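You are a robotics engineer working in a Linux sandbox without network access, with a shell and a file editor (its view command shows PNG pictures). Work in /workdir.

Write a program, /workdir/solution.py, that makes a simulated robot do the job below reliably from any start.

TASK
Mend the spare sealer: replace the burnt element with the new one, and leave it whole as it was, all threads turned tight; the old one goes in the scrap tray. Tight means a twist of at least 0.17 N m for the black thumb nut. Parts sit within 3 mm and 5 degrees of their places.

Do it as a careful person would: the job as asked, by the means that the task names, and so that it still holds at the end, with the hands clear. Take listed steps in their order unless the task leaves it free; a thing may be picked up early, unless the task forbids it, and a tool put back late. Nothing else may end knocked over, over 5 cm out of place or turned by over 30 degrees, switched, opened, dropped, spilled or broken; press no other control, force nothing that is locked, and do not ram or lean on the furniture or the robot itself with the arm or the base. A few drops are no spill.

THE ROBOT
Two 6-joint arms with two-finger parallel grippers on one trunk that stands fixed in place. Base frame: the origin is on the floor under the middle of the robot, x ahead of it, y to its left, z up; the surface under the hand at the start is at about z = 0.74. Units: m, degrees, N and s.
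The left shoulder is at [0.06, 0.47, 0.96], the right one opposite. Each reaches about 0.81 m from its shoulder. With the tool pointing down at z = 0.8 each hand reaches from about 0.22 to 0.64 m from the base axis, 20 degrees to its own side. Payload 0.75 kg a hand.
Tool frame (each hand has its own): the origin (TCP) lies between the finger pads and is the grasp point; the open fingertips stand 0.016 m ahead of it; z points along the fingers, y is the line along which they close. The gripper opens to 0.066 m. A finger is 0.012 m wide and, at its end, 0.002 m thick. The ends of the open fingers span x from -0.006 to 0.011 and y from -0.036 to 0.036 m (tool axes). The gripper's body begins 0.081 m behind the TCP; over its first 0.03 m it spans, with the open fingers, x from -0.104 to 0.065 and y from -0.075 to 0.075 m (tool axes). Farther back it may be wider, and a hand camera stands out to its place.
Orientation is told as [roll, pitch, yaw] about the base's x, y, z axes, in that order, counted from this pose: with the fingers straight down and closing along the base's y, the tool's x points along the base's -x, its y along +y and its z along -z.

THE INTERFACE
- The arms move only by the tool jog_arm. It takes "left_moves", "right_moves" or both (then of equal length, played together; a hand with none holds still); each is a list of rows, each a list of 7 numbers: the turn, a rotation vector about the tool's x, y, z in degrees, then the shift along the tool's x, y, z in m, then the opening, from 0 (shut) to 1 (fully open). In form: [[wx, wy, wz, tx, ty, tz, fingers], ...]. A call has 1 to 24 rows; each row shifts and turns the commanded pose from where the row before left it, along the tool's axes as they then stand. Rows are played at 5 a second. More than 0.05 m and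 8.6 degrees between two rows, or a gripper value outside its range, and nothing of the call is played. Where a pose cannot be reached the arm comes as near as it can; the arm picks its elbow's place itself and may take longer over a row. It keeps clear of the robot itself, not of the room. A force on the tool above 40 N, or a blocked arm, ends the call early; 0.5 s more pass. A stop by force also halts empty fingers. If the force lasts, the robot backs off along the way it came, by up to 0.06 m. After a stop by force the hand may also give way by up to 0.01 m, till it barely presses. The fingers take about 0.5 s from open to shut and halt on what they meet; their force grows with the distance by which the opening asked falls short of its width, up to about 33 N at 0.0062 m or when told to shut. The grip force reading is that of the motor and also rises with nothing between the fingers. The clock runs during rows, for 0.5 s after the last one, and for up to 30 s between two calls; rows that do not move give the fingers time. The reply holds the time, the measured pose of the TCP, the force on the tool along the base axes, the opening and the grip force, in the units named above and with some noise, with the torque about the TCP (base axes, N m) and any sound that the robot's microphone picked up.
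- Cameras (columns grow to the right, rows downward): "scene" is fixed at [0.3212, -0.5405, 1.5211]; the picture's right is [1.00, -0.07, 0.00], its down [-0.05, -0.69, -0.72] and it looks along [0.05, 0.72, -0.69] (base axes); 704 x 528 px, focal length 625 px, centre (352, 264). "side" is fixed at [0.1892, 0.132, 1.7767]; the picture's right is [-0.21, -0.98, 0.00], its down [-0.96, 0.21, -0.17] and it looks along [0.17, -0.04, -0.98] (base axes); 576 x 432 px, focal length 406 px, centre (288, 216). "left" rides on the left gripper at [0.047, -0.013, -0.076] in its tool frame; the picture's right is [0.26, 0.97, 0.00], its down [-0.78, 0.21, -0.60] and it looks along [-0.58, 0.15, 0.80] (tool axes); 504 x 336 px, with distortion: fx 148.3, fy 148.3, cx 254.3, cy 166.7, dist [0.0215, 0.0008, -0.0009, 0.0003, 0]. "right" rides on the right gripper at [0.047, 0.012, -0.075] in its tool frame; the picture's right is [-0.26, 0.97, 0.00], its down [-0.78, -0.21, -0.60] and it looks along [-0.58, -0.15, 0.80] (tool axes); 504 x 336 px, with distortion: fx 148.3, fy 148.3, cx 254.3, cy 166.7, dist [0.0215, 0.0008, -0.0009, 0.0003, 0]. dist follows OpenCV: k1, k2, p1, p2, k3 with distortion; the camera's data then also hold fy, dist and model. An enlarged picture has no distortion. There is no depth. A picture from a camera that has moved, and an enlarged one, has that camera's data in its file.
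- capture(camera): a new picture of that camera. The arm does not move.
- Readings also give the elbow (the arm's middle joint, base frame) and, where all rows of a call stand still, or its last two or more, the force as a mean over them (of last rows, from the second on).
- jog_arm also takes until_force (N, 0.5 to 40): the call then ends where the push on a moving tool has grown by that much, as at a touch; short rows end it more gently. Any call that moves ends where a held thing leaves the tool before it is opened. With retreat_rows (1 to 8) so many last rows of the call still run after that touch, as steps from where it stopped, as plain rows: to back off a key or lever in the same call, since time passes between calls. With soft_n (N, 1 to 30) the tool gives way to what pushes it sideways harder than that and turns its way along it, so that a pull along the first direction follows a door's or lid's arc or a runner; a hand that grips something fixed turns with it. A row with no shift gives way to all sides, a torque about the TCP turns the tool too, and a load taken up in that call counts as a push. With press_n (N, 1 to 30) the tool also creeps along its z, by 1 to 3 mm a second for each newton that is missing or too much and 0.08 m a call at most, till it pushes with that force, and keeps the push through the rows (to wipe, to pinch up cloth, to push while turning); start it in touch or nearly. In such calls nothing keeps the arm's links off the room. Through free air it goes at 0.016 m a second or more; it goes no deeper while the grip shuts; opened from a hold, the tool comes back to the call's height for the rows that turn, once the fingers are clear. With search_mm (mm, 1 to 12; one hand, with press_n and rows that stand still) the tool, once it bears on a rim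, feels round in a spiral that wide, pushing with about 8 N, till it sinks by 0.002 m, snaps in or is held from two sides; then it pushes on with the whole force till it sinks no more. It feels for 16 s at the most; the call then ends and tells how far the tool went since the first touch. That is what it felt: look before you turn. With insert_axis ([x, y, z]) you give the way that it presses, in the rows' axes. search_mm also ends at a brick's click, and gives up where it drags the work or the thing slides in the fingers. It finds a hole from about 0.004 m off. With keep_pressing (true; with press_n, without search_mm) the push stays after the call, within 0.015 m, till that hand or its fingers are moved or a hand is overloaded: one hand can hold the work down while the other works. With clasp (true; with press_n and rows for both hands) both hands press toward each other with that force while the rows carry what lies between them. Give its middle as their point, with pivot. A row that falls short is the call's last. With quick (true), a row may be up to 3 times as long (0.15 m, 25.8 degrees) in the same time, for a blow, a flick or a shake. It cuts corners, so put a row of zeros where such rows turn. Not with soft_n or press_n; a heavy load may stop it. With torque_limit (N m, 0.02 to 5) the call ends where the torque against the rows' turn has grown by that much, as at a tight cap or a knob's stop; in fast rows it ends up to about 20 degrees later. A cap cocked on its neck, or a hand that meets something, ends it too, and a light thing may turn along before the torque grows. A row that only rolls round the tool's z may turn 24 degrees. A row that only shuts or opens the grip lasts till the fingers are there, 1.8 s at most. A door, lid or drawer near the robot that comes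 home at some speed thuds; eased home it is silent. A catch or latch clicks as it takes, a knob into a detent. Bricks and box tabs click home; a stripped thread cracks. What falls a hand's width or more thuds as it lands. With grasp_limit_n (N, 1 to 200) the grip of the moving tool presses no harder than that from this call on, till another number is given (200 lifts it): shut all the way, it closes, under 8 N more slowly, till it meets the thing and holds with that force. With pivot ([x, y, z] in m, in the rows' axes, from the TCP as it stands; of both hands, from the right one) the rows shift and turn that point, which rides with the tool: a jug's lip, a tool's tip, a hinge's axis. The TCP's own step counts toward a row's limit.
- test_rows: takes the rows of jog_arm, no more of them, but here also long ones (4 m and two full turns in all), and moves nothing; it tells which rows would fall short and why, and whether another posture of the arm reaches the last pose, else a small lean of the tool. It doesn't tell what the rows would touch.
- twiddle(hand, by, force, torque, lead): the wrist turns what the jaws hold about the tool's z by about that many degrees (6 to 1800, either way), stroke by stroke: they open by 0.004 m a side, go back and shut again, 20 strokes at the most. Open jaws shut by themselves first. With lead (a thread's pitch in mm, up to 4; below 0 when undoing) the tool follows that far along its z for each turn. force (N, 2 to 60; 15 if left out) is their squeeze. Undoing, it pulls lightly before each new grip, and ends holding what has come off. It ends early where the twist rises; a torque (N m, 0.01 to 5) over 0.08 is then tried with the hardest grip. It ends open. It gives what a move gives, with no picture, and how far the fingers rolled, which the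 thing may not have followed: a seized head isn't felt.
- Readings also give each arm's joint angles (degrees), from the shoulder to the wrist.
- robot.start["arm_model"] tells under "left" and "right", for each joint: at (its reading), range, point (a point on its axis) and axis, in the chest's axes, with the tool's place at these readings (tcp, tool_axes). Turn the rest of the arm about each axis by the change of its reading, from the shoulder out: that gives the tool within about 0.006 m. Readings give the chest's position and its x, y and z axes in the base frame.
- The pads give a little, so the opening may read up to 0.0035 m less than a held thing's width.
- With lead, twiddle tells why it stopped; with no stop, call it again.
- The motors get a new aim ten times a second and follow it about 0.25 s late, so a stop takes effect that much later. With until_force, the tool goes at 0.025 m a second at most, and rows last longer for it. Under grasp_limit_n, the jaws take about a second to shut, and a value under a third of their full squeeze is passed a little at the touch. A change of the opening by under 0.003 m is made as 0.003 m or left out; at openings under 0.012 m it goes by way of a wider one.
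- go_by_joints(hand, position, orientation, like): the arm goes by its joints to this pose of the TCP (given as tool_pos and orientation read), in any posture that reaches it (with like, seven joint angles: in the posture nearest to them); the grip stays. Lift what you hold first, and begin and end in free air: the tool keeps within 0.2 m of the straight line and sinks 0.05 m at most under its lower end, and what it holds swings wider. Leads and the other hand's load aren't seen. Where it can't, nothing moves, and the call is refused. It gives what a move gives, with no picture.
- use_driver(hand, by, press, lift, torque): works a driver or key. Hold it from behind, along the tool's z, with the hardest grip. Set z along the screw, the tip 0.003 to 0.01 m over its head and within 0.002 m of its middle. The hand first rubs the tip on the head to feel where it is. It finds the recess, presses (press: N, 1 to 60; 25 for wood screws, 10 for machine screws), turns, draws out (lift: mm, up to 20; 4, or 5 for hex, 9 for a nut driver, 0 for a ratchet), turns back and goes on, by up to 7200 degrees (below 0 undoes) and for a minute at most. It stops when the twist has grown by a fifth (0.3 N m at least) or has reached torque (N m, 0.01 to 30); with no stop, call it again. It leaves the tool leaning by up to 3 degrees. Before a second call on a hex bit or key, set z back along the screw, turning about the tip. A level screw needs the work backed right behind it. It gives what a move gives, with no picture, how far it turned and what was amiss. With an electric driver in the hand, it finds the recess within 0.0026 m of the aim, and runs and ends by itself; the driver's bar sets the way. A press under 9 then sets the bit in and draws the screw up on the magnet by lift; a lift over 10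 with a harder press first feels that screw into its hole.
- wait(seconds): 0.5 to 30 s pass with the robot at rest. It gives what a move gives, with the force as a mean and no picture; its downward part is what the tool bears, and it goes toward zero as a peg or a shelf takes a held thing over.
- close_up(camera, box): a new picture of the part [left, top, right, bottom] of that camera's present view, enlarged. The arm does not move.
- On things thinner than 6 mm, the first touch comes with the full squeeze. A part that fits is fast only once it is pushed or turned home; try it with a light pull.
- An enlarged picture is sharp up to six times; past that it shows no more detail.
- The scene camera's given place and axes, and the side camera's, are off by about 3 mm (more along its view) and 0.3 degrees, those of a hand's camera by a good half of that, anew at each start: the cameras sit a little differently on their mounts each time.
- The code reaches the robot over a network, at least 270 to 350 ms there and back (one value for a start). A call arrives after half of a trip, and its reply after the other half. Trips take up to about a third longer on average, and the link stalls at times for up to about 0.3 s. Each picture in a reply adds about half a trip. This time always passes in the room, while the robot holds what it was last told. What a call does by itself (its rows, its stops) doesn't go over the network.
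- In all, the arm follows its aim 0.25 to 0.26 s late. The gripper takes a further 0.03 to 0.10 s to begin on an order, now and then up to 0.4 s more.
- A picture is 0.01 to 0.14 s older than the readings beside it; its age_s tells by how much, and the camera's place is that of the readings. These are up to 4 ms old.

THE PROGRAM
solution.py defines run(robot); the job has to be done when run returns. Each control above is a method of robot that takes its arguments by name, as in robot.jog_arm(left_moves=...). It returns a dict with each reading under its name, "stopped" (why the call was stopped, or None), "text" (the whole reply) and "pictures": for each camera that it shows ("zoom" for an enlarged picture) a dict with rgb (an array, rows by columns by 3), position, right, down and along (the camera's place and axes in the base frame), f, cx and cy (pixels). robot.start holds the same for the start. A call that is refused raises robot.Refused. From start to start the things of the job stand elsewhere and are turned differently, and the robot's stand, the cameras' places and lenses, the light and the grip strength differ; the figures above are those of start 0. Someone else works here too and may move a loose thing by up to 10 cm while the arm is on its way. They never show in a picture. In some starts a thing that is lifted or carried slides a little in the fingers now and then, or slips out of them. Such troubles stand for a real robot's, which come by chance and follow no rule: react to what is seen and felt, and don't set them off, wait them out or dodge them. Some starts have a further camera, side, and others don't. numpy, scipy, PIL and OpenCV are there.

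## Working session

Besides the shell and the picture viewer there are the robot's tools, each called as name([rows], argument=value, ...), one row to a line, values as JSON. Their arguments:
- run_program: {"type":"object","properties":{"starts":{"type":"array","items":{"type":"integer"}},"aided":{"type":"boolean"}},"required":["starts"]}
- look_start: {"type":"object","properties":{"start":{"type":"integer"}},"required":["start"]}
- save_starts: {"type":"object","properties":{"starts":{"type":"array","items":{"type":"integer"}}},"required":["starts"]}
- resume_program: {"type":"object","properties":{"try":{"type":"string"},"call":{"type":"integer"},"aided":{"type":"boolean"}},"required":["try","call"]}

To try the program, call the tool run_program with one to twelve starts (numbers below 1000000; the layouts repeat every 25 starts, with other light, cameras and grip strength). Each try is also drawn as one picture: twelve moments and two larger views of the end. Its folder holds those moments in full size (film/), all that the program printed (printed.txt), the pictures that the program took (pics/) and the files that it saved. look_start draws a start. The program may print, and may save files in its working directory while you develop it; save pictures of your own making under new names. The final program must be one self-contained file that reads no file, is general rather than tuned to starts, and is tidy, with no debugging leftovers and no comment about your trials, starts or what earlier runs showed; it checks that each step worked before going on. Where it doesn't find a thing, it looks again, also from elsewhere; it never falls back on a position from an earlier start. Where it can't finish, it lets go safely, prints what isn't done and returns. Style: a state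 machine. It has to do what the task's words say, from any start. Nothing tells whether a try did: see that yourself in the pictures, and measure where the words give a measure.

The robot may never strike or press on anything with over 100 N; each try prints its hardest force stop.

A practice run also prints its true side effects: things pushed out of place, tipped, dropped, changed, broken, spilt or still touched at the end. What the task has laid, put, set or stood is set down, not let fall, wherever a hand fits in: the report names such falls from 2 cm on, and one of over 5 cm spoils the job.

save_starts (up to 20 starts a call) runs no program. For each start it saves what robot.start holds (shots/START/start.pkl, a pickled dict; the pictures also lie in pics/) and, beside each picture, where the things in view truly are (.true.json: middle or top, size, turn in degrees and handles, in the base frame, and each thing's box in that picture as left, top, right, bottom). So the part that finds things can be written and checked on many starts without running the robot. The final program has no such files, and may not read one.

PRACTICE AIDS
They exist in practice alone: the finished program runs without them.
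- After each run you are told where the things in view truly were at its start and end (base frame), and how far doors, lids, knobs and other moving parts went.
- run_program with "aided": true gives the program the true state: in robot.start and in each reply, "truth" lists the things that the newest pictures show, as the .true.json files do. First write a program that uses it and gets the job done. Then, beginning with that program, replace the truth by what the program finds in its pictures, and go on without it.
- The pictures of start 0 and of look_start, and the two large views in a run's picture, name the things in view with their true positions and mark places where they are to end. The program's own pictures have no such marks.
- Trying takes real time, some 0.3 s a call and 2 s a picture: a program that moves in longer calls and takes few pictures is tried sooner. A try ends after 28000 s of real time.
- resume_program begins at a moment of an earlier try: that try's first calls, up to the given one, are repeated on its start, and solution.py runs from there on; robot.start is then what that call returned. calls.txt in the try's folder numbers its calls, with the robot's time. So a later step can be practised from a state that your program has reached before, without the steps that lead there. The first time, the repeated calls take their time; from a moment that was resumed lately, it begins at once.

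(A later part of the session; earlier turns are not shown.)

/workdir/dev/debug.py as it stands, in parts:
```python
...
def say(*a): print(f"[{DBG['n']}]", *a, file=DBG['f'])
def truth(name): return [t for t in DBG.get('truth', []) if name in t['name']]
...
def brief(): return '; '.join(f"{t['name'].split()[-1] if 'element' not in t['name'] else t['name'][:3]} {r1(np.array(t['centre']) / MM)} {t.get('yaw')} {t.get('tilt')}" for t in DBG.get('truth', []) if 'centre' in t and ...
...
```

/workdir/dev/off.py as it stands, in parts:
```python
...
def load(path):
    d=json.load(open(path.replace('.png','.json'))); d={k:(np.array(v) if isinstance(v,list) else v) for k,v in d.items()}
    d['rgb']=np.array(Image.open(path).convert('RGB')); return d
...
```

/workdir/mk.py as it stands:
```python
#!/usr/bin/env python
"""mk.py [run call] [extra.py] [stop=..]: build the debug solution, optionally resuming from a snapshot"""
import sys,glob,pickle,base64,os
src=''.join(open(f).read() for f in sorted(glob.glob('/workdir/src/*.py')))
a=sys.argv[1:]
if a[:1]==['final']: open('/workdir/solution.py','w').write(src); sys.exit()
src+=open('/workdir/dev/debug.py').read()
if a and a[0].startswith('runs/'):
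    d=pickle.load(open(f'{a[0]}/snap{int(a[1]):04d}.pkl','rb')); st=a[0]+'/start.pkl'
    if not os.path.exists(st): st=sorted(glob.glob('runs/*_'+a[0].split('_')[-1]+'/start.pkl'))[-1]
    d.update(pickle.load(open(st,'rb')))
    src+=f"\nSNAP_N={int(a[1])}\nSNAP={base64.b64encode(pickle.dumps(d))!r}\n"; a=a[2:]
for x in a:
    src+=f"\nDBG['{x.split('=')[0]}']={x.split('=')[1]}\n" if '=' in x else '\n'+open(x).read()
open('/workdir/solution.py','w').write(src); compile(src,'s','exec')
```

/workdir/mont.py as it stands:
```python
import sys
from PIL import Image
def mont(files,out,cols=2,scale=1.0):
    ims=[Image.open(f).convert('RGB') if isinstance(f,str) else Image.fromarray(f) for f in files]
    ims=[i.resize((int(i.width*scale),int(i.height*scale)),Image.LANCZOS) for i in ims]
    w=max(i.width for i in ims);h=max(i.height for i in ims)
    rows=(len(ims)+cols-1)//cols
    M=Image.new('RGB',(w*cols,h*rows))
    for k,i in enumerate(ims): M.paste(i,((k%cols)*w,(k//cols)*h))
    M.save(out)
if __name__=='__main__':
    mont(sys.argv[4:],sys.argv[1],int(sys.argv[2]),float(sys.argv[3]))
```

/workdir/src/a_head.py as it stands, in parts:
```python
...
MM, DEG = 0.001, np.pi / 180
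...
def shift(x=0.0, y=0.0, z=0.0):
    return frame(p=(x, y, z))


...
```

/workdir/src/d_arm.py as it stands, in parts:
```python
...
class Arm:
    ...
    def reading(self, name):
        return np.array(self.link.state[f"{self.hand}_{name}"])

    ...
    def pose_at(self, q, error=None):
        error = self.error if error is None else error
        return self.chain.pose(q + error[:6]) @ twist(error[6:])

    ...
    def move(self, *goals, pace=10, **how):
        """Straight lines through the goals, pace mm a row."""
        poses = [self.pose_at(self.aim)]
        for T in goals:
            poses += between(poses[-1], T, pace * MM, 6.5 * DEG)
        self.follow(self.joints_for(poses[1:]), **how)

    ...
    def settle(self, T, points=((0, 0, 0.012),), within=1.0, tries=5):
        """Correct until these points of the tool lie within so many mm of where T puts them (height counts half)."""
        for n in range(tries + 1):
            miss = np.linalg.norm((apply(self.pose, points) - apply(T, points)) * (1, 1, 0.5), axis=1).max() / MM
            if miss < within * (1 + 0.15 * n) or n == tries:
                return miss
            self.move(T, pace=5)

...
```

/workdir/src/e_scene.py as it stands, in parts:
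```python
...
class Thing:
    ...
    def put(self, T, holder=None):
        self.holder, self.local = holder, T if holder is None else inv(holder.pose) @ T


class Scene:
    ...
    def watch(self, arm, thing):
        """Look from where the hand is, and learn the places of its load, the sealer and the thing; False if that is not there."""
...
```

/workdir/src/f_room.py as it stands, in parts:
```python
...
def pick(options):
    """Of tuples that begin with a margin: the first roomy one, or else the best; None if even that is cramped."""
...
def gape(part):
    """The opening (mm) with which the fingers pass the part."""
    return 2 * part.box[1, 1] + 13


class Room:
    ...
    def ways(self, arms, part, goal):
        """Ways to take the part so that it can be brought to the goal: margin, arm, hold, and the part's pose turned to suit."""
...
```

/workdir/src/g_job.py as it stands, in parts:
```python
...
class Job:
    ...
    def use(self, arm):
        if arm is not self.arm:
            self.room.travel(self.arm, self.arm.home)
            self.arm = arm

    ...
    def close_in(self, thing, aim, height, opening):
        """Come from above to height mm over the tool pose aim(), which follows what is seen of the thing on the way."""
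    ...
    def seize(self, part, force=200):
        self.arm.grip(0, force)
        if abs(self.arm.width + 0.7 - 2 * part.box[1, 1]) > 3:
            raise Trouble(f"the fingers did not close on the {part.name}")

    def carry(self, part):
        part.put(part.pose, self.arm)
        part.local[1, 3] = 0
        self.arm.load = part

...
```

```bash
cd /workdir && cat src/b_vision.py dev/t1.py dev/t2.py; ls runs | tail -5; ls runs/016_start4 | head -30
```

```text
# ---------------------------------------------------------------- pictures

LUM, WARM, SAT, GOLD = np.eye(4)
VIVID, ANY = LUM + 0.5 * SAT, np.zeros(4)
WHITE, ORANGE, RED, WOOD, BLUE, BLACK = range(6)
HUES = np.array([(0.1, 0.08), (0.85, 0.5), (1.05, 0.06), (0.66, 0.4), (-0.52, -0.2)])


def sample(image, uv):
    uv = uv.astype(np.float32)
    return cv2.remap(image, uv[..., 0], uv[..., 1], cv2.INTER_LINEAR, borderMode=cv2.BORDER_REPLICATE)


class View:
    """One undistorted picture, with the maps that edges and colours are read from."""

    def __init__(self, pic):
        self.rgb = np.asarray(pic["rgb"])
        self.f, self.c = pic["f"], np.array([pic["cx"], pic["cy"]]) - 0.5
        axes = np.array([pic["right"], pic["down"], pic["along"]]).T
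        self.pose = frame(Rotation.from_matrix(axes).as_matrix(), pic["position"])
        self.size = np.array(self.rgb.shape[1::-1])
        self.smooth = cv2.GaussianBlur(self.rgb.astype(np.float32), (0, 0), 0.7)
        r, g, b = cv2.split(np.log(self.smooth + 12))
        self.maps = cv2.merge([(r + g + b) / 3, r - b, np.hypot(r - b, 1.15 * (g - (r + b) / 2)), g - b])
        self.clear = np.ones(self.rgb.shape[:2], np.uint8)

    def pixels(self, P):
        return P[..., :2] / np.maximum(P[..., 2:], MM) * self.f + self.c

    def hide(self, P, margin=2):
        """Leave out what the convex hull of these points (camera frame) covers."""
        hull = cv2.convexHull(np.clip(self.pixels(P), -2e4, 2e4).round().astype(np.int32))
        cv2.fillConvexPoly(self.clear, hull, 0)
        cv2.polylines(self.clear, [hull], True, 0, 2 * margin)

    def sees(self, uv, margin=2):
        inside = ((uv > margin) & (uv < self.size - 1 - margin)).all(-1)
        i = np.clip(uv, 0, self.size - 1).astype(int)
        return inside & (self.clear[i[..., 1], i[..., 0]] > 0)

    def colours(self, P):
        """For world points (rows by columns): how much each colour shows there, from -1 to 1; 0 if unseen."""
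        P = apply(inv(self.pose), P)
        uv = self.pixels(P)
        m = sample(self.maps, uv)
        light = np.clip((m[..., 0] - np.percentile(self.maps[::4, ::4, 0], 85) + 1.0) / 0.3, 0, 1)
        off = np.hypot(m[..., 1, None] - HUES[:, 0], 1.5 * (m[..., 3, None] - HUES[:, 1]))
        score = np.clip((0.45 - off) / 0.2, 0, 1)
        black = score[..., WHITE] * (1 - light)
        score[..., WHITE] *= light
        return np.dstack([(2 * score - 1) * (1 - black)[..., None], 2 * black - 1]) * (self.sees(uv) & (P[..., 2] > 0.02))[..., None]


def spots(xs, ys, z, colour, weight=1.0):
    """Rows of: point, the colour that it has (weight above 0) or has not, weight."""
    return np.array([(x * MM, y * MM, z * MM, colour, weight) for x in xs for y in ys])


def surround(box, colour, eye, margin, weight):
    """Spots round a box (mm) that lack its colour as seen from eye; weight is that of all together."""
    lo, hi = np.array(box, float)
    out = np.array([margin, margin, 0])
    xs, ys = [np.linspace(lo[k] - margin, hi[k] + margin, int((hi[k] - lo[k]) / 20) + 3) for k in (0, 1)]
    S = np.vstack([spots(*pair, z, colour) for z in (lo[2], hi[2]) for pair in ((xs[1:-1], ys[[0, -1]]), (xs[[0, -1]], ys[1:-1]))])
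    S = unhidden(S, eye, [(lo - out / 2, hi + out / 2)], np.inf)
    S[:, 4] = -weight / len(S)
    return S


def locate(views, pattern, centre, span, yaws, base=TABLE, step=4 * MM, count=1):
    """The level poses near centre at which a colour pattern suits the views best, as (score up to 1, pose)."""
    pad, n = int(0.21 / step), (np.array(span) / step).astype(int)
    x, y = np.meshgrid(*[centre[k] + step * np.arange(-n[k] - pad, n[k] + pad + 1) for k in (0, 1)], indexing="ij")
    layers, scores = {}, []
    for yaw in yaws:
        T = flat(centre[0], centre[1], yaw, base)
        total, weight = np.zeros(2 * n + 1, np.float32), 0.0
        for k, view in enumerate(views):
            S = pattern(apply(inv(T), view.pose[:3, 3]))
            cells = (S[:, :3] @ T[:2, :3].T / step).round().astype(int) + pad
            for (i, j), (z, colour, w) in zip(cells, S[:, 2:]):
                if (k, z) not in layers:
                    layers[k, z] = view.colours(np.dstack([x, y, 0 * x + base + z])).transpose(2, 0, 1).copy()
                total += w * layers[k, z][int(colour), i:i + total.shape[0], j:j + total.shape[1]]
            weight += np.abs(S[:, 4]).sum()
        scores.append(cv2.GaussianBlur(total, (0, 0), 0.7) / weight)
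    scores, found, apart = np.array(scores), [], int(12 * MM / step)
    for _ in range(count):
        k, i, j = np.unravel_index(scores.argmax(), scores.shape)
        found.append((float(scores[k, i, j]), flat(x[i + pad, 0], y[0, j + pad], yaws[k], base)))
        scores[:, max(0, i - apart):i + apart + 1, max(0, j - apart):j + apart + 1] = -1
    return found


def edge(P, tangent, out, rise, weight=1.0):
    """Rows of: point, tangent, outward direction, the map that rises outward, weight."""
    parts = ((tangent, 3), (out, 3), (rise, 4), (weight, 1))
    return np.hstack([P] + [np.broadcast_to(v, (len(P), k)) for v, k in parts])


def line(a, b, out, rise, n, weight=1.0):
    a, b = np.array(a, float) * MM, np.array(b, float) * MM
    return edge(a + ((np.arange(n) + 0.5) / n)[:, None] * (b - a), unit(b - a), out, rise, weight)


def arc(centre, r, rise, n, mid=0.0, half=np.pi, weight=1.0):
    a = mid + half * ((np.arange(n) + 0.5) * 2 / n - 1)
    out = np.c_[np.cos(a), np.sin(a), 0 * a]
    return edge((np.array(centre) + r * out) * MM, np.cross(EZ, out), out, rise, weight)


def outline(box, r, eye, rise, pitch):
    """The silhouette of a box with edges rounded by r (mm), as seen from eye."""
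    ends, rows = np.array(box, float) + [[r], [-r]], []
    for k, axis in enumerate(np.eye(3)):
        i, j = (k + 1) % 3, (k + 2) % 3
        for si, sj, s in np.ndindex(2, 2, 2):
            a = ends[0].copy()
            a[i], a[j] = ends[si, i], ends[sj, j]
            d = (eye / MM - a) * (1 - axis)
            sine = min(1.0, r / np.linalg.norm(d))
            n = (2 * s - 1) * np.cross(axis, unit(d)) * np.sqrt(1 - sine ** 2) + unit(d) * sine
            if n[i] * (si - 0.5) >= 0 and n[j] * (sj - 0.5) >= 0:
                length = ends[1, k] - ends[0, k]
                rows.append(line(a + r * n, a + r * n + axis * length, n, rise, max(2, round(length / pitch))))
    return np.vstack(rows)


def unhidden(rows, eye, boxes, depth=1.0):
    """The rows whose sight lines from eye, followed to depth times their length, meet none of the boxes (mm)."""
    d = rows[:, :3] - eye + 1e-9
    for lo, hi in np.array(boxes) * MM:
        t0, t1 = (lo - eye) / d, (hi - eye) / d
        near, far = np.minimum(t0, t1).max(1), np.maximum(t0, t1).min(1)
        keep = ~((near < far) & (near < depth) & (far > 0))
        rows, d = rows[keep], d[keep]
    return rows


def match(view, T, E, reach, floor=0.09):
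    """Seek each model edge within reach pixels along its normal: edges in view, places, normals, found."""
    P = apply(T, E[:, :3])
    uv = view.pixels(P)
    seen = (P[:, 2] > 0.02) & view.sees(uv)
    E, P, uv = E[seen], P[seen], uv[seen]
    if not len(E):
        return E, uv, uv, np.zeros(0, bool)
    t = unit(view.pixels(P + 1e-4 * E[:, 3:6] @ T[:3, :3].T) - uv)
    n = np.c_[t[:, 1], -t[:, 0]]
    n *= np.sign((n * (view.pixels(P + 1e-4 * E[:, 6:9] @ T[:3, :3].T) - uv)).sum(1) + 1e-12)[:, None]
    s, i = np.arange(-reach - 2, reach + 3), np.arange(len(E))

    def profile(image, centre, s):
        at = centre[:, None] + s[None, :, None] * n[:, None]
        level = sum(sample(image, at + k * t[:, None]) for k in (-2, 0, 2)) / 3
        return (level[:, 2:] - level[:, :-2]) * view.sees(at[:, 1:-1], 0)[..., None]

    change, rise = profile(view.maps, uv, s), E[:, None, 9:13]
    slope = np.where(rise.any(-1), (change * rise).sum(-1), 0.7 * np.linalg.norm(change, axis=-1))
    mid, s = slope[:, 1:-1], s[2:-2]
    peaks = np.where((mid >= slope[:, :-2]) & (mid >= slope[:, 2:]), mid, 0)
    k = (peaks * (1 - 0.5 * (s / reach) ** 2)).argmax(1)
    uv, found = uv + s[k, None] * n, peaks[i, k] > floor
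    change = profile(view.smooth, uv, np.arange(-3, 4))
    slope = (change * change[:, 2:3]).sum(-1)
    k = slope[:, 1:-1].argmax(1)
    a, b, c = slope[i, k], slope[i, k + 1], slope[i, k + 2]
    off = k - 1 + np.clip(0.5 * (c - a) / np.maximum(2 * b - a - c, 1e-6), -0.5, 0.5)
    return E, uv + off[:, None] * n, n, found


class Fit:
    """The pose of an edge model in views of one camera place, from a guess T with covariance prior."""

    def __init__(self, views, T, model, prior, reach=8):
        self.T, self.cov, self.step = T, prior, np.zeros(6)
        weight = np.linalg.inv(prior)
        for wide in [r for r in (20, 13, 8, 5, 3) if r <= reach] + [2, 2]:
            E = model(inv(self.T)[:3, 3])
            found = [(v, max(2, round(wide * np.sqrt(v.f / 200)))) for v in views]
            found = [(v, r) + match(v, self.T, E, r) for v, r in found]
            for _ in range(4):
                A, g, self.hits, self.seen = weight.copy(), weight @ self.step, 0.0, 0.0
                for v, r, e, uv, n, ok in found:
                    self.seen += e[:, 13].sum()
                    e, uv, n = e[ok], uv[ok], n[ok]
                    P = apply(self.T, e[:, :3])
                    miss = ((v.pixels(P) - uv) * n).sum(1)
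                    d = v.f / P[:, 2:] * np.c_[n, -(n * P[:, :2]).sum(1) / P[:, 2]] @ self.T[:3, :3]
                    J = np.c_[d, np.cross(e[:, :3], d)]
                    w = e[:, 13] / (1 + (miss / (0.4 * r)) ** 2) ** 2 / (0.4 * r) ** 2
                    A, g = A + J.T @ (J * w[:, None]), g + J.T @ (w * miss)
                    self.hits += e[np.abs(miss) < 1.0, 13].sum()
                self.cov = np.linalg.inv(A)
                self.T = self.T @ twist(-self.cov @ g)
                self.step = untwist(inv(T) @ self.T)
        self.share = self.hits / max(self.seen, 1.0)


def spread(x, y, z, roll, pitch, yaw):
    """A pose covariance from standard deviations in mm and degrees."""
    return np.diag(np.array([x * MM, y * MM, z * MM, roll * DEG, pitch * DEG, yaw * DEG]) ** 2)

import sys; sys.path.insert(0,'/workdir')
exec(open('/workdir/an4.py').read().split("if __name__")[0])
for f in('a_head','b_vision','c_shapes'): exec(open(f'/workdir/src/{f}.py').read())
from mont import mont
import time
def sealer_true(s):
    N=sorted([t['centre'] for t in json.load(open(f'shots/{s}/pics/000_side.true.json'))['things'] if 'nut' in t['name']],key=lambda p:-p[1])
    if len(N)<2: N=sorted([t['centre'] for t in json.load(open(f'shots/{s}/pics/000_scene.true.json'))['things'] if 'nut' in t['name']],key=lambda p:-p[1])
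    H,F=np.array(N)[:,:2]; return flat(*(H+F)/2,np.arctan2(*(F-H)[::-1]))
if os.path.exists('/tmp/a.png'): os.remove('/tmp/a.png')
def picfile(run,n):
    """picture taken at my call number n"""
    log=pickle.load(open(run+'/log.pkl','rb'))[0]; ns=[l[0] for l in log if l[1]=='close_up']
    fs=sorted(glob.glob(run+'/pics/*_zoom.png'),key=lambda f:int(os.path.basename(f).split('_')[0])); return fs[ns.index(n)]

def viewat(run,n):
    f=picfile(run,n); return View(load(f))
def fitof(run,n,name=None):
    F=[f for f in pickle.load(open(run+'/log.pkl','rb'))[1] if min(f['n'])<=n and (name is None or f['name']==name)]; return F[-1]
def draw(v,T,lines,crop=None,k=2,gamma=.75):
    im=cv2.resize((255*(v.rgb/255.)**gamma).astype(np.uint8),None,fx=k,fy=k,interpolation=cv2.INTER_CUBIC)
    for P,col in lines:
        u=(v.pixels(apply(T,np.array(P,float)*MM))+.5)*k-.5
        cv2.polylines(im,[(u*16).round().astype(np.int32)],False,col,1,cv2.LINE_AA,4)
    return im if crop is None else im[crop[1]*k:crop[3]*k,crop[0]*k:crop[2]*k]
def rect(x0,x1,y,z): return [(x0,-y,z),(x1,-y,z),(x1,y,z),(x0,y,z),(x0,-y,z)]
def ring(x,z,a,b=None): return [(x+a*np.cos(t),(b or a)*np.sin(t),z) for t in np.linspace(0,2*np.pi,40)]
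def backproject(v,T,uv,axis,value):
    o=inv(T)[:3,3]; d=inv(T)[:3,:3]@np.r_[(np.array(uv)-v.c)/v.f,1]; return ((o+d*(value*MM-o[axis])/d[axis])/MM).round(2)
def triang(obs):
    A=np.zeros((3,3)); b=np.zeros(3)
    for v,T,uv in obs:
        o=inv(T)[:3,3]; d=unit(inv(T)[:3,:3]@np.r_[(np.array(uv)-v.c)/v.f,1]); M=np.eye(3)-np.outer(d,d); A+=M; b+=M@o
    return (np.linalg.solve(A,b)/MM).round(2)
exec(open('/workdir/dev/t1.py').read())
for f in('d_arm','e_scene','f_room','g_job'): exec(open(f'/workdir/src/{f}.py').read())
class FakeRobot:
    def go_by_joints(s,**k): return {}
    def __init__(s,n): s.start=pickle.load(open(f'shots/{n}/start.pkl','rb'))
def tp(s,name,dz):
    for c in('side','scene'):
        for t in json.load(open(f'shots/{s}/pics/000_{c}.true.json'))['things']:
            if t['name']==name and 'centre' in t: return flat(*t['centre'][:2],(t['yaw']%180-180)*DEG,TABLE+dz*MM)
def world(n):
    J=Job(FakeRobot(n)); S=J.scene; S.bearings.move_sealer(sealer_true(n))
    S.rest.put(tp(n,'strip rest',0)); S.tray.put(tp(n,'scrap tray',0)); S.new.put(tp(n,'new element',16),S.rest); return J
np.set_printoptions(precision=1,suppress=True,linewidth=200)
015_start0
015_start4
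016_start0
016_start3
016_start4
calls.txt
dbg.txt
film
film.png
fit0015_sealer.jpg
fit0025_sealer.jpg
fit0029_sealer.jpg
fit0029_strip.jpg
fit0031_new.jpg
fit0031_sealer.jpg
fit0035_front.jpg
fit0035_sealer.jpg
fit0039_front.jpg
fit0039_sealer.jpg
fit0043_front.jpg
fit0043_sealer.jpg
fit0047_front.jpg
fit0047_sealer.jpg
fit0055_front.jpg
fit0055_sealer.jpg
fit0063_front.jpg
fit0063_sealer.jpg
fit0071_front.jpg
fit0071_sealer.jpg
fit0079_front.jpg
fit0079_sealer.jpg
fit0087_front.jpg
fit0087_sealer.jpg
fit0096_front.jpg
fit0096_sealer.jpg
```

```bash
cd /workdir && for s in 4 0 3; do echo "== $s"; grep -n "STATE take" runs/016_start$s/dbg.txt | head -3; awk '/STATE take/{f=1} f' runs/016_start$s/dbg.txt | head -24 | cut -c1-260; done
```

```text
== 4
137:[383] STATE take [('cover', 'strip rest')] t=724
153:[405] STATE take [('cover', 'strip rest')] t=744
158:[407] STATE take [('cover', 'strip rest')] t=751
[383] STATE take [('cover', 'strip rest')] t=724
[387]   sight right True 0.88 193 corr (-0.4 0.3 0.1) (0.2 0.2 0.1) S (478.4 -100.6 -80.6)
[387]   see cover  True 0.90 186 n1 moved (-0.2 0.0 0.0 0.0 0.1 -0.0) sd (0.1 0.1 0.3) onS (-0.2 0.0 57.5)
[392]   sight right True 0.85 177 corr (-0.5 0.5 -0.3) (0.1 0.0 -0.1) S (478.3 -100.8 -80.6)
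[392]   see cover  True 0.90 188 n1 moved (-0.2 -0.1 -0.0 0.3 -0.0 -0.0) sd (0.1 0.1 0.2) onS (-0.4 -0.1 57.5)
[395]   !! stopped in row 6 (right hand): the held thing left the tool; the commanded pose is now the measured one ['stopped in row 6 (right hand): the held thing left the tool; the commanded pose is now the measured one']
[396] TROUBLE the right hand was stopped: stopped in row 6 (right hand): the held thing left the tool; the commanded pose is now the measured one
[396]   truth new (297.0 -95.0 758.0) -89.0 0; cover (478.0 -101.0 802.0) -81.0 0; nut (334.0 -68.0 752.0) -64.0 0; nut (337.0 -111.0 752.0) -34.0 0; bur (478.0 -101.0 802.0) -81.0 0
[396] STATE back_off [('cover', 'strip rest')] t=741
[398]   truth new (297.0 -95.0 758.0) -89.0 0; cover (478.0 -101.0 802.0) -81.0 0; nut (334.0 -68.0 752.0) -64.0 0; nut (337.0 -111.0 752.0) -34.0 0; bur (478.0 -101.0 802.0) -81.0 0
[398] STATE search [('cover', 'strip rest')] t=744
[402]   sight right False 0.33 127 corr (0.0 0.0 0.0) (0.0 0.0 0.0) S (478.3 -100.8 -80.6)
[402]   see cover  False 0.51 90 n9 moved (0.5 2.0 0.8 0.1 -0.6 4.0) sd (0.2 0.4 1.9) onS (1.1 11.4 0.8)
[405]   sight right False 0.34 131 corr (0.0 0.0 0.0) (0.0 0.0 0.0) S (478.3 -100.8 -80.6)
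[405]   see cover  True 0.61 114 n9 moved (-4.4 0.0 -0.3 0.0 -1.3 -2.2) sd (2.6 0.3 1.2) onS (-91.7 11.6 -0.3)
[405]   truth new (297.0 -95.0 758.0) -89.0 0; cover (478.0 -101.0 802.0) -81.0 0; nut (334.0 -68.0 752.0) -64.0 0; nut (337.0 -111.0 752.0) -34.0 0
[405] STATE take [('cover', 'strip rest')] t=744
[405] TROUBLE no hand can bring the cover to the strip rest
[405]   truth new (297.0 -95.0 758.0) -89.0 0; cover (478.0 -101.0 802.0) -81.0 0; nut (334.0 -68.0 752.0) -64.0 0; nut (337.0 -111.0 752.0) -34.0 0
[405] STATE back_off [('cover', 'strip rest')] t=744
[407]   truth new (297.0 -95.0 758.0) -89.0 0; cover (478.0 -101.0 802.0) -81.0 0; nut (334.0 -68.0 752.0) -64.0 0; nut (337.0 -111.0 752.0) -34.0 0
[407] STATE take [('cover', 'strip rest')] t=751
[407] TROUBLE no hand can bring the cover to the strip rest
[407]   truth new (297.0 -95.0 758.0) -89.0 0; cover (478.0 -101.0 802.0) -81.0 0; nut (334.0 -68.0 752.0) -64.0 0; nut (337.0 -111.0 752.0) -34.0 0
== 0
130:[324] STATE take [('cover', 'strip rest')] t=655
174:[402] STATE take [('cover', 'strip rest')] t=727
179:[404] STATE take [('cover', 'strip rest')] t=731
[324] STATE take [('cover', 'strip rest')] t=655
[329]   sight left True 0.92 173 corr (0.6 -0.0 0.5) (0.2 -0.1 0.1) S (449.9 103.3 -93.8)
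[329]   see cover  True 0.95 200 n1 moved (-0.3 -0.2 0.1 -0.0 0.0 0.0) sd (0.1 0.1 0.2) onS (0.3 0.2 57.6)
[334]   sight left True 0.82 147 corr (0.3 -0.0 -0.2) (-0.0 -0.0 0.0) S (449.9 103.5 -93.8)
[334]   see cover  True 0.99 199 n1 moved (-0.2 0.1 -0.2 -0.2 0.0 -0.0) sd (0.1 0.1 0.2) onS (0.5 0.1 57.4)
[338]   !! stopped in row 6 (left hand): the held thing left the tool; the commanded pose is now the measured one ['stopped in row 6 (left hand): the held thing left the tool; the commanded pose is now the measured one']
[339] TROUBLE the left hand was stopped: stopped in row 6 (left hand): the held thing left the tool; the commanded pose is now the measured one
[339]   truth new (269.0 61.0 758.0) -90.0 0; cover (451.0 103.0 802.0) -94.0 0; nut (312.0 70.0 752.0) 99.0 0; nut (316.0 39.0 752.0) -69.0 0; bur (451.0 103.0 802.0) -94.0 0
[339] STATE back_off [('cover', 'strip rest')] t=676
[341]   truth new (269.0 61.0 758.0) -90.0 0; cover (451.0 103.0 802.0) -94.0 0; nut (312.0 70.0 752.0) 99.0 0; nut (316.0 39.0 752.0) -69.0 0; bur (451.0 103.0 802.0) -94.0 0
[341] STATE search [('cover', 'strip rest')] t=680
[345]   sight left False 0.34 126 corr (0.0 0.0 0.0) (0.0 0.0 0.0) S (449.9 103.5 -93.8)
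[345]   see cover  False 0.51 89 n9 moved (-0.5 -0.1 -0.5 -0.0 -0.2 -3.9) sd (0.2 0.4 2.0) onS (-2.5 12.5 -0.5)
[348]   sight left False 0.33 120 corr (0.0 0.0 0.0) (0.0 0.0 0.0) S (449.9 103.5 -93.8)
[348]   see cover  False 0.53 99 n9 moved (-6.9 -0.6 -2.0 0.1 -0.5 2.4) sd (1.8 0.5 2.0) onS (97.1 12.7 -2.0)
[351]   sight left False 0.34 123 corr (0.0 0.0 0.0) (0.0 0.0 0.0) S (449.9 103.5 -93.8)
[351]   see cover  False 0.48 89 n9 moved (-9.2 -0.7 -0.1 0.1 -0.6 -3.8) sd (0.3 0.5 2.1) onS (-11.7 12.4 -0.1)
[356]   sight left False 0.42 235 corr (0.0 0.0 0.0) (0.0 0.0 0.0) S (449.9 103.5 -93.8)
[356]   see cover  False 0.44 88 n9 moved (0.7 -3.1 0.6 0.1 -0.3 -1.8) sd (0.6 0.3 0.5) onS (-32.1 34.5 0.6)
[359]   sight left False 0.44 243 corr (0.0 0.0 0.0) (0.0 0.0 0.0) S (449.9 103.5 -93.8)
[359]   see cover  False 0.40 82 n9 moved (-1.1 -5.5 -1.8 0.0 -1.1 0.8) sd (1.7 1.4 2.4) onS (45.0 35.9 -1.8)
[362]   sight left False 0.41 227 corr (0.0 0.0 0.0) (0.0 0.0 0.0) S (449.9 103.5 -93.8)
[362]   see cover  False 0.31 68 n9 moved (3.9 -3.5 -2.4 0.1 1.2 1.2) sd (1.9 1.4 2.4) onS (-62.2 36.4 -2.4)
[370]   sight left False 0.42 236 corr (0.0 0.0 0.0) (0.0 0.0 0.0) S (449.9 103.5 -93.8)
== 3
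129:[316] STATE take [('cover', 'strip rest')] t=664
145:[346] STATE take [('burnt element', 'scrap tray')] t=701
[316] STATE take [('cover', 'strip rest')] t=664
[320]   sight left True 0.88 171 corr (-0.7 0.6 1.1) (0.2 -0.1 -0.2) S (468.1 48.9 -73.9)
[320]   see cover  True 0.97 200 n1 moved (-0.1 -0.1 0.3 0.1 -0.0 -0.0) sd (0.0 0.1 0.3) onS (0.1 0.1 57.8)
[325]   sight left True 0.85 163 corr (-0.0 -0.2 -0.2) (0.2 -0.1 0.1) S (468.2 48.9 -74.0)
[325]   see cover  True 0.98 212 n1 moved (-0.2 0.2 -0.3 -0.1 0.0 -0.0) sd (0.1 0.1 0.2) onS (0.3 -0.1 57.5)
[330]   truth new (281.0 30.0 758.0) -77.0 0; cover (469.0 51.0 802.0) -74.0 0; nut (314.0 71.0 752.0) -73.0 0; nut (324.0 23.0 752.0) -94.0 0; bur (469.0 51.0 802.0) -74.0 0
[330] STATE set_down [('cover', 'strip rest')] t=683
[334]   see cover held True 0.97 182 n1 moved (0.4 -0.1 -0.2 0.0 -0.1 0.1) sd (0.0 0.1 0.2) onS (-23.4 -103.4 141.8)
[334]   sight left True 0.85 342 corr (-0.0 -0.4 -0.6) (-0.2 0.3 0.1) S (468.1 49.1 -74.0)
[334]   see strip rest  True 0.75 86 n9 moved (-1.7 -0.2 -0.6 -0.0 -2.0 -0.3) sd (0.2 1.1 2.9) onS (-30.8 -143.8 -4.5)
[339]   see cover held True 0.90 170 n1 moved (-0.1 -0.2 0.3 -0.1 0.0 0.0) sd (0.0 0.1 0.2) onS (-28.5 -101.5 41.0)
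[339]   sight left True 0.88 151 corr (-0.9 0.1 -0.2) (0.4 0.0 0.1) S (468.0 49.2 -74.0)
[339]   see strip rest  True 0.81 60 n9 moved (-0.2 -2.8 0.9 -0.2 -0.7 0.3) sd (0.3 1.8 2.5) onS (-31.1 -146.6 -3.6)
[346]   sight left True 0.86 171 corr (0.2 -0.2 0.1) (-0.1 -0.0 -0.1) S (468.1 49.2 -74.0)
[346]   see cover  True 0.89 186 n1 moved (-0.7 -0.9 0.6 -0.1 0.4 0.0) sd (0.1 0.1 0.3) onS (-29.3 -104.5 15.8)
[346]   truth new (281.0 30.0 758.0) -77.0 0; cover (360.0 49.0 761.0) -77.0 0; nut (314.0 71.0 752.0) -73.0 0; nut (324.0 22.0 752.0) -95.0 0; bur (469.0 51.0 802.0) -74.0 0
[346] STATE take [('burnt element', 'scrap tray')] t=701
[350]   sight left True 0.94 175 corr (0.8 0.4 1.1) (-0.2 -0.3 -0.3) S (467.8 49.7 -73.9)
[350]   see burnt element  True 0.82 244 n9 moved (0.1 -0.1 0.1 -0.0 -0.0 -0.0) sd (0.1 0.1 0.3) onS (-0.1 0.1 60.1)
[354]   sight left True 0.81 88 corr (-0.2 0.2 -0.1) (-0.0 0.0 0.1) S (467.7 49.6 -73.9)
[354]   see burnt element  True 0.75 178 n9 moved (0.3 -0.0 -0.3 -0.0 0.3 -0.1) sd (0.2 0.1 0.5) onS (-0.4 0.1 59.8)
[361]   truth new (281.0 30.0 758.0) -77.0 0; cover (360.0 49.0 761.0) -77.0 0; nut (314.0 71.0 752.0) -73.0 0; nut (324.0 22.0 752.0) -95.0 0; bur (469.0 51.0 802.0) -74.0 0
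[361] STATE set_down [('burnt element', 'scrap tray')] t=724
[361] TROUBLE the left hand cannot bring the burnt element to the scrap tray
```

```bash
cd /workdir && cat > /tmp/l.py <<'E'
import pickle,sys,numpy as np
np.set_printoptions(precision=1,suppress=True,linewidth=220)
run,a,b=sys.argv[1],int(sys.argv[2]),int(sys.argv[3])
log=pickle.load(open(run+'/log.pkl','rb'))[0]
hand=sys.argv[4] if len(sys.argv)>4 else None
for n,c,k,r in log:
    if a<=n<=b and c!='close_up':
        h=hand or k.get('hand') or ('left' if 'left_moves' in k else 'right')
        rows=k.get(h+'_moves',[])
        print(n,c,h[0],len(rows),f"op{rows[-1][6]*66:.0f}" if rows else '',{x:y for x,y in k.items() if not x.endswith('moves') and x not in('position','orientation','like')},'t',r['time_s'],np.array(r[h+'_tool_pos'])*1000,np.array(r[h+'_orientation']),'F',np.array(r[h+'_contact_force']),'T',r[h+'_wrist_torque'],'w',round(r[h+'_grip_width']*1000,1),r[h+'_grasp_force'],r['stopped'] or '')
E
python /tmp/l.py runs/016_start4 383 402; echo; python /tmp/l.py runs/016_start0 324 345; echo; python /tmp/l.py runs/016_start3 316 346; tail -3 runs/016_start4/calls.txt; head -5 runs/016_start4/calls.txt
```

```text
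384 jog_arm r 9 op33 {} t 728.0 [ 484.1 -143.2  891.5] [ 1.6 -1.8 98.1] F [-13.2  -9.6  -1.5] T [0.14, -0.04, 0.09] w 32.8 0.0 
388 jog_arm r 3 op33 {} t 731.1 [ 483.9 -142.6  848. ] [ 1.7 -1.2 97.7] F [ 2.8 -0.5  4.5] T [0.01, 0.14, 0.11] w 32.8 0.1 
389 jog_arm r 3 op33 {} t 732.5 [ 482.9 -141.5  832.5] [ 2.3 -1.3 97.5] F [-3.1 -2.4  3.5] T [-0.04, -0.05, 0.01] w 32.8 0.1 
393 jog_arm r 5 op33 {} t 735.9 [ 484.2 -142.2  816.2] [ 1.6 -1.2 97.7] F [ 0.  -0.7  3.2] T [0.02, -0.03, -0.1] w 32.8 0.0 
394 jog_arm r 2 op0 {'grasp_limit_n': 200} t 737.2 [ 483.8 -142.7  815.2] [ 1.7 -1.1 97.7] F [4.9 2.3 3.8] T [-0.11, 0.16, -0.12] w 19.2 33.2 
395 jog_arm r 10 op0 {} t 739.6 [ 484.2 -142.1  831.6] [ 1.8 -1.1 97.8] F [-1.6 -0.8 -0.9] T [0.04, -0.11, 0.03] w 0.0 25.9 stopped in row 6 (right hand): the held thing left the tool; the commanded pose is now the measured one
396 go_by_joints r 0  {'hand': 'right'} t 740.7 [ 484.3 -142.   831.6] [ 1.8 -1.2 97.8] F [ 7.1  4.8 -1.2] T [-0.15, 0.08, -0.01] w 0.0 25.6 
397 jog_arm r 2 op12 {'grasp_limit_n': 200} t 742.5 [ 484.4 -142.   831.6] [ 1.8 -1.2 97.8] F [ 4.8  3.4 -1. ] T [-0.08, -0.01, 0.02] w 12.0 0.0 
398 jog_arm r 5 op12 {} t 744.4 [ 483.8 -142.3  846.6] [ 1.8 -1.2 97.8] F [ 0.7  0.7 -5.5] T [0.01, -0.12, 0.02] w 12.0 0.0 

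325 jog_arm l 24 op33 {} t 661.7 [441.5 131.5 885. ] [ -1.  -2. -82.] F [-12.1   8.2  -1.6] T [-0.13, -0.02, 0.13] w 32.9 0.0 
326 jog_arm l 3 op33 {} t 663.1 [454.2 139.2 890.9] [  0.9   0.1 -93.3] F [-12.1   8.2  -0.8] T [-0.14, -0.09, 0.08] w 32.9 0.1 
330 jog_arm l 3 op33 {} t 665.9 [454.7 139.3 845.4] [  0.8   0.2 -93.5] F [ 1.2 -1.4  3.6] T [0.03, 0.13, 0.1] w 32.9 0.1 
331 jog_arm l 3 op33 {} t 667.4 [455.1 140.7 832.6] [  0.8   0.2 -93.4] F [ 1.5 -0.8  4.5] T [0.13, 0.1, -0.08] w 32.9 0.1 
335 jog_arm l 2 op33 {} t 670.0 [455.1 140.9 828.6] [  0.8   0.2 -93.3] F [ 2.6 -1.1  4.1] T [0.12, 0.08, -0.04] w 32.9 0.0 
336 jog_arm l 5 op33 {} t 671.9 [454.6 140.9 814.8] [  0.8   0.2 -93.3] F [ 2.5 -0.8  4.3] T [0.13, 0.11, -0.08] w 32.9 0.0 
337 jog_arm l 2 op0 {'grasp_limit_n': 200} t 673.0 [454.1 141.1 814.6] [  0.8   0.3 -93.2] F [-6.5  5.7  3.9] T [-0.34, -0.09, -0.04] w 19.2 32.9 
338 jog_arm l 9 op0 {} t 675.4 [454.1 140.9 831.4] [  0.6   0.4 -93.3] F [-1.8  1.4 -1.1] T [-0.03, -0.16, 0.02] w 0.0 25.7 stopped in row 6 (left hand): the held thing left the tool; the commanded pose is now the measured one
339 go_by_joints l 0  {'hand': 'left'} t 676.4 [454.3 140.8 831.4] [  0.7   0.4 -93.3] F [ 4.1 -3.8 -0.1] T [0.04, 0.12, -0.01] w 0.0 26.0 
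340 jog_arm l 2 op12 {'grasp_limit_n': 200} t 678.3 [453.9 140.8 831.4] [  0.6   0.4 -93.3] F [-2.2  2.5 -0.9] T [-0.05, -0.18, 0.04] w 12.0 0.0 
341 jog_arm l 4 op12 {} t 679.9 [453.8 141.5 845. ] [  0.7   0.5 -93.3] F [ 1.   1.  -6.7] T [-0.03, -0.15, -0.02] w 12.0 0.1 

317 jog_arm l 7 op33 {} t 667.2 [458.9  90.9 896.2] [ -2.6  -2.  -73.9] F [-0.1  0.2 -5. ] T [0.18, 0.07, 0.15] w 32.7 0.0 
321 jog_arm l 3 op33 {} t 670.5 [457.4  88.6 850. ] [ -2.9  -1.8 -73.8] F [ 2.1 -1.5  4.3] T [0.16, 0.06, 0.09] w 32.7 0.1 
322 jog_arm l 3 op33 {} t 671.9 [455.5  91.2 831.2] [ -3.   -1.1 -73.7] F [-11.2  10.3   0. ] T [-0.15, -0.01, -0.12] w 32.7 0.0 
326 jog_arm l 2 op33 {} t 675.1 [457.7  88.7 832.2] [ -2.8  -1.8 -73.7] F [-13.4  10.8   2. ] T [0.16, 0.05, 0.11] w 32.7 0.0 
327 jog_arm l 5 op33 {} t 677.0 [458.   88.9 817.8] [ -2.9  -1.8 -73.7] F [-0.5 -0.9  3.9] T [0.14, 0.08, 0.12] w 32.7 0.1 
328 jog_arm l 2 op0 {'grasp_limit_n': 200} t 678.3 [457.9  88.8 817.7] [ -2.9  -1.8 -73.7] F [-6.4  3.9  3.2] T [-0.01, -0.22, 0.15] w 19.3 33.4 
329 jog_arm l 10 op0 {} t 681.3 [458.   89.7 840.9] [ -3.1  -1.9 -73.8] F [-0.9 -0.7 -6.8] T [-0.02, -0.1, 0.07] w 19.3 33.5 
330 jog_arm l 2 op0 {} t 682.6 [457.8  89.9 848.5] [ -3.1  -2.  -73.8] F [-0.4 -0.5 -5.4] T [-0.02, -0.11, 0.04] w 19.3 33.3 
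331 jog_arm l 5 op0 {} t 684.7 [353.4  82.  903.2] [ -3.3   1.9 -77.4] F [ 10.1 -12.9  -1.1] T [-0.15, -0.01, -0.1] w 19.3 32.6 
335 jog_arm l 3 op0 {} t 688.5 [355.9  87.5 853.4] [ -2.8  -0.6 -77. ] F [ 1.  -1.4  2.7] T [0.12, 0.07, 0.09] w 19.3 33.7 
336 jog_arm l 7 op0 {} t 691.0 [355.1  88.9 802.2] [ -2.6  -0.1 -76.8] F [0.5 0.8 3.3] T [0.07, 0.12, -0.1] w 19.3 33.3 
340 jog_arm l 3 op0 {} t 694.6 [352.2  88.2 795.9] [ -3.   -1.1 -76.3] F [ 1.  -0.7  4. ] T [0.2, 0.07, 0.07] w 19.3 32.5 
341 jog_arm l 7 op0 {} t 697.0 [351.7  88.9 776.3] [ -2.9  -1.1 -76.7] F [-2.7  2.8  7.4] T [0.32, 0.18, 0.16] w 19.3 33.1 
342 jog_arm l 2 op29 {'grasp_limit_n': 200} t 698.5 [351.5  89.5 772.4] [ -3.   -0.9 -76.7] F [-4.1  4.6  3.3] T [0.16, 0.07, 0.02] w 29.3 0.1 
343 jog_arm l 9 op29 {} t 701.2 [352.8  87.3 850. ] [ -3.   -1.3 -76.9] F [ 0.3  0.2 -5.6] T [-0.06, -0.16, 0.13] w 29.3 0.0 
419 767.3 s jog_arm
420 768.8 s jog_arm
421 770.1 s jog_arm
1 0.9 s go_by_joints
2 2.0 s go_by_joints
3 5.6 s jog_arm
4 8.3 s jog_arm
5 8.6 s close_up
```

```bash
cd /workdir && cat runs/016_start4/printed.txt | tail -15; ls runs/016_start4/film runs/016_start4/*.json runs/016_start4/*.txt 2>/dev/null; sed -n 383,397p runs/016_start4/calls.txt; grep -n "cover" -B2 -A12 dev/e12.py | head -70
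```

```text
take: the right hand was stopped: stopped in row 6 (right hand): the held thing left the tool; the commanded pose is now the measured one
take: no hand can bring the cover to the strip rest
take: no hand can bring the cover to the strip rest
take: no hand can bring the cover to the strip rest
take: no hand can bring the cover to the strip rest
take: no hand can bring the cover to the strip rest
take: no hand can bring the cover to the strip rest
take: no hand can bring the cover to the strip rest
take: no hand can bring the cover to the strip rest
take: no hand can bring the cover to the strip rest
runs/016_start4/calls.txt
runs/016_start4/dbg.txt
runs/016_start4/printed.txt

runs/016_start4/film:
00_0s.png
01_33s.png
02_72s.png
03_105s.png
04_143s.png
05_182s.png
06_244s.png
07_308s.png
08_388s.png
09_481s.png
10_634s.png
11_770s.png
383 724.9 s close_up
384 728.0 s jog_arm
385 728.4 s close_up
386 728.8 s close_up
387 729.3 s close_up
388 731.1 s jog_arm
389 732.5 s jog_arm
390 732.8 s close_up
391 733.3 s close_up
392 733.8 s close_up
393 735.9 s jog_arm
394 737.2 s jog_arm
395 739.6 s jog_arm
396 740.7 s go_by_joints
397 742.5 s jog_arm
73-                if all(room.allows(arm, T, shift(z=0.04) @ T) for T in [strip_grasp(P, u, back, lean * DEG, z) for P, z in poses]): return arm, u, back, lean * DEG
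74-    D = R @ shift(0, 0.044, 0)
75:    arm, u, back, lean = plan([(B.sealer, 60), (D, 19)]); say('cover plan', arm.hand, u, back, lean / DEG)
76-    g = lambda z: strip_grasp(B.sealer, u, back, lean, z + 5 * np.sin(lean))
77-    stud = lambda s, z=70: apply(B.sealer, (s * STUD_X * MM, 0, z * MM)); near = -arm.side
78-    def shots(): return arm.look((stud(near), 4), (stud(-near), 6))
79-    room.travel(arm, room.standoff(arm, g(95)), 36); B.sight(arm, shots()[:1], whole)
80-    room.travel(arm, g(95)); B.sight(arm, shots()[:1], whole)
81-    arm.settle(g(75)); arm.move(g(60), pace=4); arm.settle(g(60)); B.sight(arm, shots()[:1], whole)
82:    arm.grip(0); say('cover width', arm.width); arm.move(g(90), pace=3); B.sight(arm, shots()[:1], whole); say(truth('cover'))
83-    arm.move(g(105)); arm.move(strip_grasp(D, u, back, lean, 105), pace=20); arm.move(strip_grasp(D, u, back, lean, 35)); B.sight(arm, arm.look(), whole)
84:    arm.move(strip_grasp(D, u, back, lean, 18 + 5 * np.sin(lean)), pace=3, free=False); arm.look(); say(truth('cover')); arm.grip(32)
85:    arm.move(strip_grasp(D, u, back, lean, 105)); arm.look((D[:3, 3], 1.6)); say(truth('cover'), truth('rest'))
86-    say('COVER OFF')
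87-    room.travel(arm, g(110), 66); B.sight(arm, shots()[:1], whole); arm.move(g(80)); B.sight(arm, shots()[:1], whole)
88-    for k, a in enumerate((arm, arms[1 - arms.index(arm)])):
89-        s = -a.side
90-        for lean, d in ((20, .12), (45, .11), (62, .11)):
91-            T = pointing_down(stud(s, 62), heading(B.sealer) - np.pi / 2 - a.side * 15 * DEG, (lean - 25) * DEG, a.mount[:3, 3] + d * unit((-0.4, 0, 1)))
92-            T = shift(z=max(0, 0.74 + .1 - T[2, 3])) @ T
93-            if room.allows(a, T, opening=66): room.travel(a, T, 66); B.sight(a, a.look((stud(s, 62), 4))[:1], whole)
94-        room.travel(a, home(a))
95-  except Exception: say(traceback.format_exc())
96-  finally: dump()
```

```bash
cd /workdir && cat > /tmp/x1.py <<'E'
def EXPERIMENT(job):
    self=job; part, goal = self.tasks[0]
    _, arm, hold, T = pick(self.room.ways(self.arms, part, goal))
    part.put(T, part.holder); self.use(arm)
    self.close_in(part, lambda: part.pose @ hold, 18, gape(part))
    arm.settle(shift(z=14 * MM) @ part.pose @ hold, within=1.5)
    arm.move(part.pose @ hold, pace=4)
    arm.settle(part.pose @ hold, tries=2)
    self.seize(part); self.carry(part)
    self.scene.watch(arm, self.scene.sealer); say(brief())
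    for i in range(8):
        try: arm.move(shift(z=3 * MM) @ arm.pose_at(arm.aim), pace=3, free=False)
        except Trouble as e: say(e); break
        finally:
            self.scene.watch(arm, self.scene.sealer); say(i, arm.width, arm.reading('contact_force'), arm.reading('tool_pos')/MM, [t for t in truth('cover')])
E
./mk.py runs/016_start4 383 /tmp/x1.py
```

```text
(no output)
```

resume_program(try="016_start4", call=383, aided=true)

```text
start 4: the program ran to its end; ended at 764 s after 47 calls; force stops 0; side effects: jaw cover is still touched; picture: runs/017_start4/film.png
truly, at the start (base frame, m): spare sealer middle [0.476, -0.075, 0.796], turned -80.0 degrees; new element middle [0.297, -0.095, 0.758], turned -89.0 degrees; jaw cover middle [0.48, -0.1, 0.802], turned -80.0 degrees; black thumb nut middle [0.463, -0.002, 0.814], turned -80.0 degrees; black thumb nut middle [0.497, -0.199, 0.814], turned -80.0 degrees; scrap tray top [0.593, -0.093, 0.744], turned -87.0 degrees; spare sealer arm middle [0.441, 0.122, 0.985], turned to 115.0 degrees (shut 0.0, open 115.0); strip rest middle [0.341, -0.095, 0.748], turned -89.0 degrees; folded red t-shirt middle [0.486, -0.375, 0.771], turned -86.0 degrees; folded grey t-shirt middle [0.483, -0.372, 0.75], turned -88.0 degrees; scrap tray middle [0.593, -0.093, 0.753], turned -87.0 degrees
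truly, at the end (base frame, m): spare sealer middle [0.474, -0.077, 0.796], turned -81.0 degrees; new element middle [0.297, -0.095, 0.758], turned -89.0 degrees; jaw cover middle [0.477, -0.102, 0.821], turned -81.0 degrees; black thumb nut middle [0.334, -0.068, 0.752], turned -64.0 degrees; black thumb nut middle [0.337, -0.111, 0.752], turned -34.0 degrees; burnt element middle [0.478, -0.101, 0.802], turned -81.0 degrees; scrap tray top [0.593, -0.093, 0.744], turned -87.0 degrees; scrap tray middle [0.593, -0.093, 0.753], turned -87.0 degrees; strip rest middle [0.341, -0.095, 0.748], turned -89.0 degrees; folded red t-shirt middle [0.486, -0.375, 0.771], turned -86.0 degrees; folded grey t-shirt middle [0.483, -0.372, 0.75], turned -88.0 degrees; sealer leaflet middle [0.768, -0.163, 0.873], turned -82.0 degrees; spare sealer arm middle [0.443, 0.122, 0.985], turned to 115.0 degrees (shut 0.0, open 115.0)
truly, parts that move: spare sealer arm turns from 0 (shut) to 115 (open) degrees: 115 at the start, 115 to 115 on the way, 115 at the end
```

```bash
cd /workdir && ls runs | tail -3 && cut -c1-300 runs/017_start4/dbg.txt | grep -v sight
```

```text
016_start3
016_start4
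017_start4
[387]   see cover  True 0.91 187 n1 moved (-0.2 -0.0 0.1 -0.1 0.0 -0.0) sd (0.1 0.1 0.3) onS (-0.2 -0.0 57.6)
[392]   see cover  True 0.90 194 n1 moved (-0.2 -0.1 -0.2 0.1 0.0 0.0) sd (0.1 0.1 0.2) onS (-0.5 -0.1 57.4)
[398]   see cover held True 0.85 166 n1 moved (-0.1 0.4 0.1 0.2 0.1 -0.1) sd (0.0 0.1 0.1) onS (-0.6 -0.4 57.5)
[398] new (297.0 -95.0 758.0) -89.0 0; cover (477.0 -102.0 802.0) -81.0 0; nut (334.0 -68.0 752.0) -64.0 0; nut (337.0 -111.0 752.0) -34.0 0; bur (477.0 -101.0 802.0) -81.0 0
[402]   see cover held True 0.91 174 n1 moved (0.1 -0.2 0.4 0.1 -0.1 0.0) sd (0.1 0.1 0.2) onS (-0.2 -0.9 60.6)
[402] 0 19.2 [ 1.1  0.5 -6.9] [ 483.1 -143.   818.9] [{'name': 'jaw cover', 'centre': [0.477, -0.102, 0.805], 'size': [0.218, 0.02, 0.009], 'yaw': -81.0, 'tilt': 1, 'foot_top_z': [0.8, 0.81]}]
[406]   see cover held True 0.71 139 n9 moved (-0.4 -0.2 -1.2 -0.3 2.1 0.2) sd (0.1 0.2 0.2) onS (-0.6 -0.9 61.3)
[406] 1 19.2 [-0.4  0.2 -6.9] [ 483.1 -143.   821. ] [{'name': 'jaw cover', 'centre': [0.477, -0.102, 0.803], 'size': [0.218, 0.02, 0.009], 'yaw': -81.0, 'tilt': 0, 'foot_top_z': [0.798, 0.807]}]
[410]   see cover held True 0.76 146 n9 moved (0.1 0.1 -1.4 0.2 -0.6 -0.1) sd (0.1 0.2 0.2) onS (-0.4 -1.0 63.5)
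[410] 2 19.2 [ 0.4 -0.4 -6.5] [ 483.1 -143.1  824.3] [{'name': 'jaw cover', 'centre': [0.477, -0.102, 0.805], 'size': [0.218, 0.02, 0.009], 'yaw': -81.0, 'tilt': 0, 'foot_top_z': [0.801, 0.81]}]
[414]   see cover held True 0.79 149 n9 moved (0.4 0.1 -1.2 -0.4 -0.8 0.0) sd (0.1 0.2 0.2) onS (-0.4 -0.6 65.7)
[414] 3 19.2 [ 1.1  0.4 -7.3] [ 483.2 -142.7  827.8] [{'name': 'jaw cover', 'centre': [0.477, -0.102, 0.809], 'size': [0.218, 0.02, 0.009], 'yaw': -81.0, 'tilt': 0, 'foot_top_z': [0.804, 0.814]}]
[418]   see cover held True 0.92 175 n1 moved (0.2 0.2 -1.2 0.5 -0.6 -0.1) sd (0.1 0.1 0.2) onS (-0.0 -0.6 67.4)
[418] 4 19.2 [ 1.3  0.3 -5.6] [ 483.1 -142.9  830.9] [{'name': 'jaw cover', 'centre': [0.477, -0.102, 0.812], 'size': [0.218, 0.02, 0.009], 'yaw': -81.0, 'tilt': 0, 'foot_top_z': [0.807, 0.817]}]
[422]   see cover held True 0.95 183 n1 moved (-0.1 -0.0 0.1 0.1 -0.1 0.0) sd (0.1 0.1 0.2) onS (-0.5 -0.3 70.9)
[422] 5 19.2 [ 0.5  0.  -6.4] [ 483.4 -142.5  834.2] [{'name': 'jaw cover', 'centre': [0.477, -0.101, 0.816], 'size': [0.218, 0.02, 0.009], 'yaw': -81.0, 'tilt': 0, 'foot_top_z': [0.811, 0.82]}]
[426]   see cover held True 0.95 183 n1 moved (0.0 0.0 -0.3 0.0 0.0 0.0) sd (0.1 0.1 0.2) onS (-0.3 -0.5 73.5)
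[426] 6 19.2 [ 1.3  0.7 -6.9] [ 483.1 -142.7  837.1] [{'name': 'jaw cover', 'centre': [0.477, -0.102, 0.818], 'size': [0.218, 0.02, 0.009], 'yaw': -81.0, 'tilt': 0, 'foot_top_z': [0.813, 0.823]}]
[430]   see cover held True 0.95 183 n1 moved (-0.0 -0.4 0.4 -0.3 -0.1 0.0) sd (0.1 0.1 0.2) onS (-0.2 -0.9 76.5)
[430] 7 19.2 [ 0.3 -0.3 -5.9] [ 483.2 -142.8  839.7] [{'name': 'jaw cover', 'centre': [0.477, -0.102, 0.821], 'size': [0.218, 0.02, 0.009], 'yaw': -81.0, 'tilt': 0, 'foot_top_z': [0.816, 0.826]}]
[430] END
```

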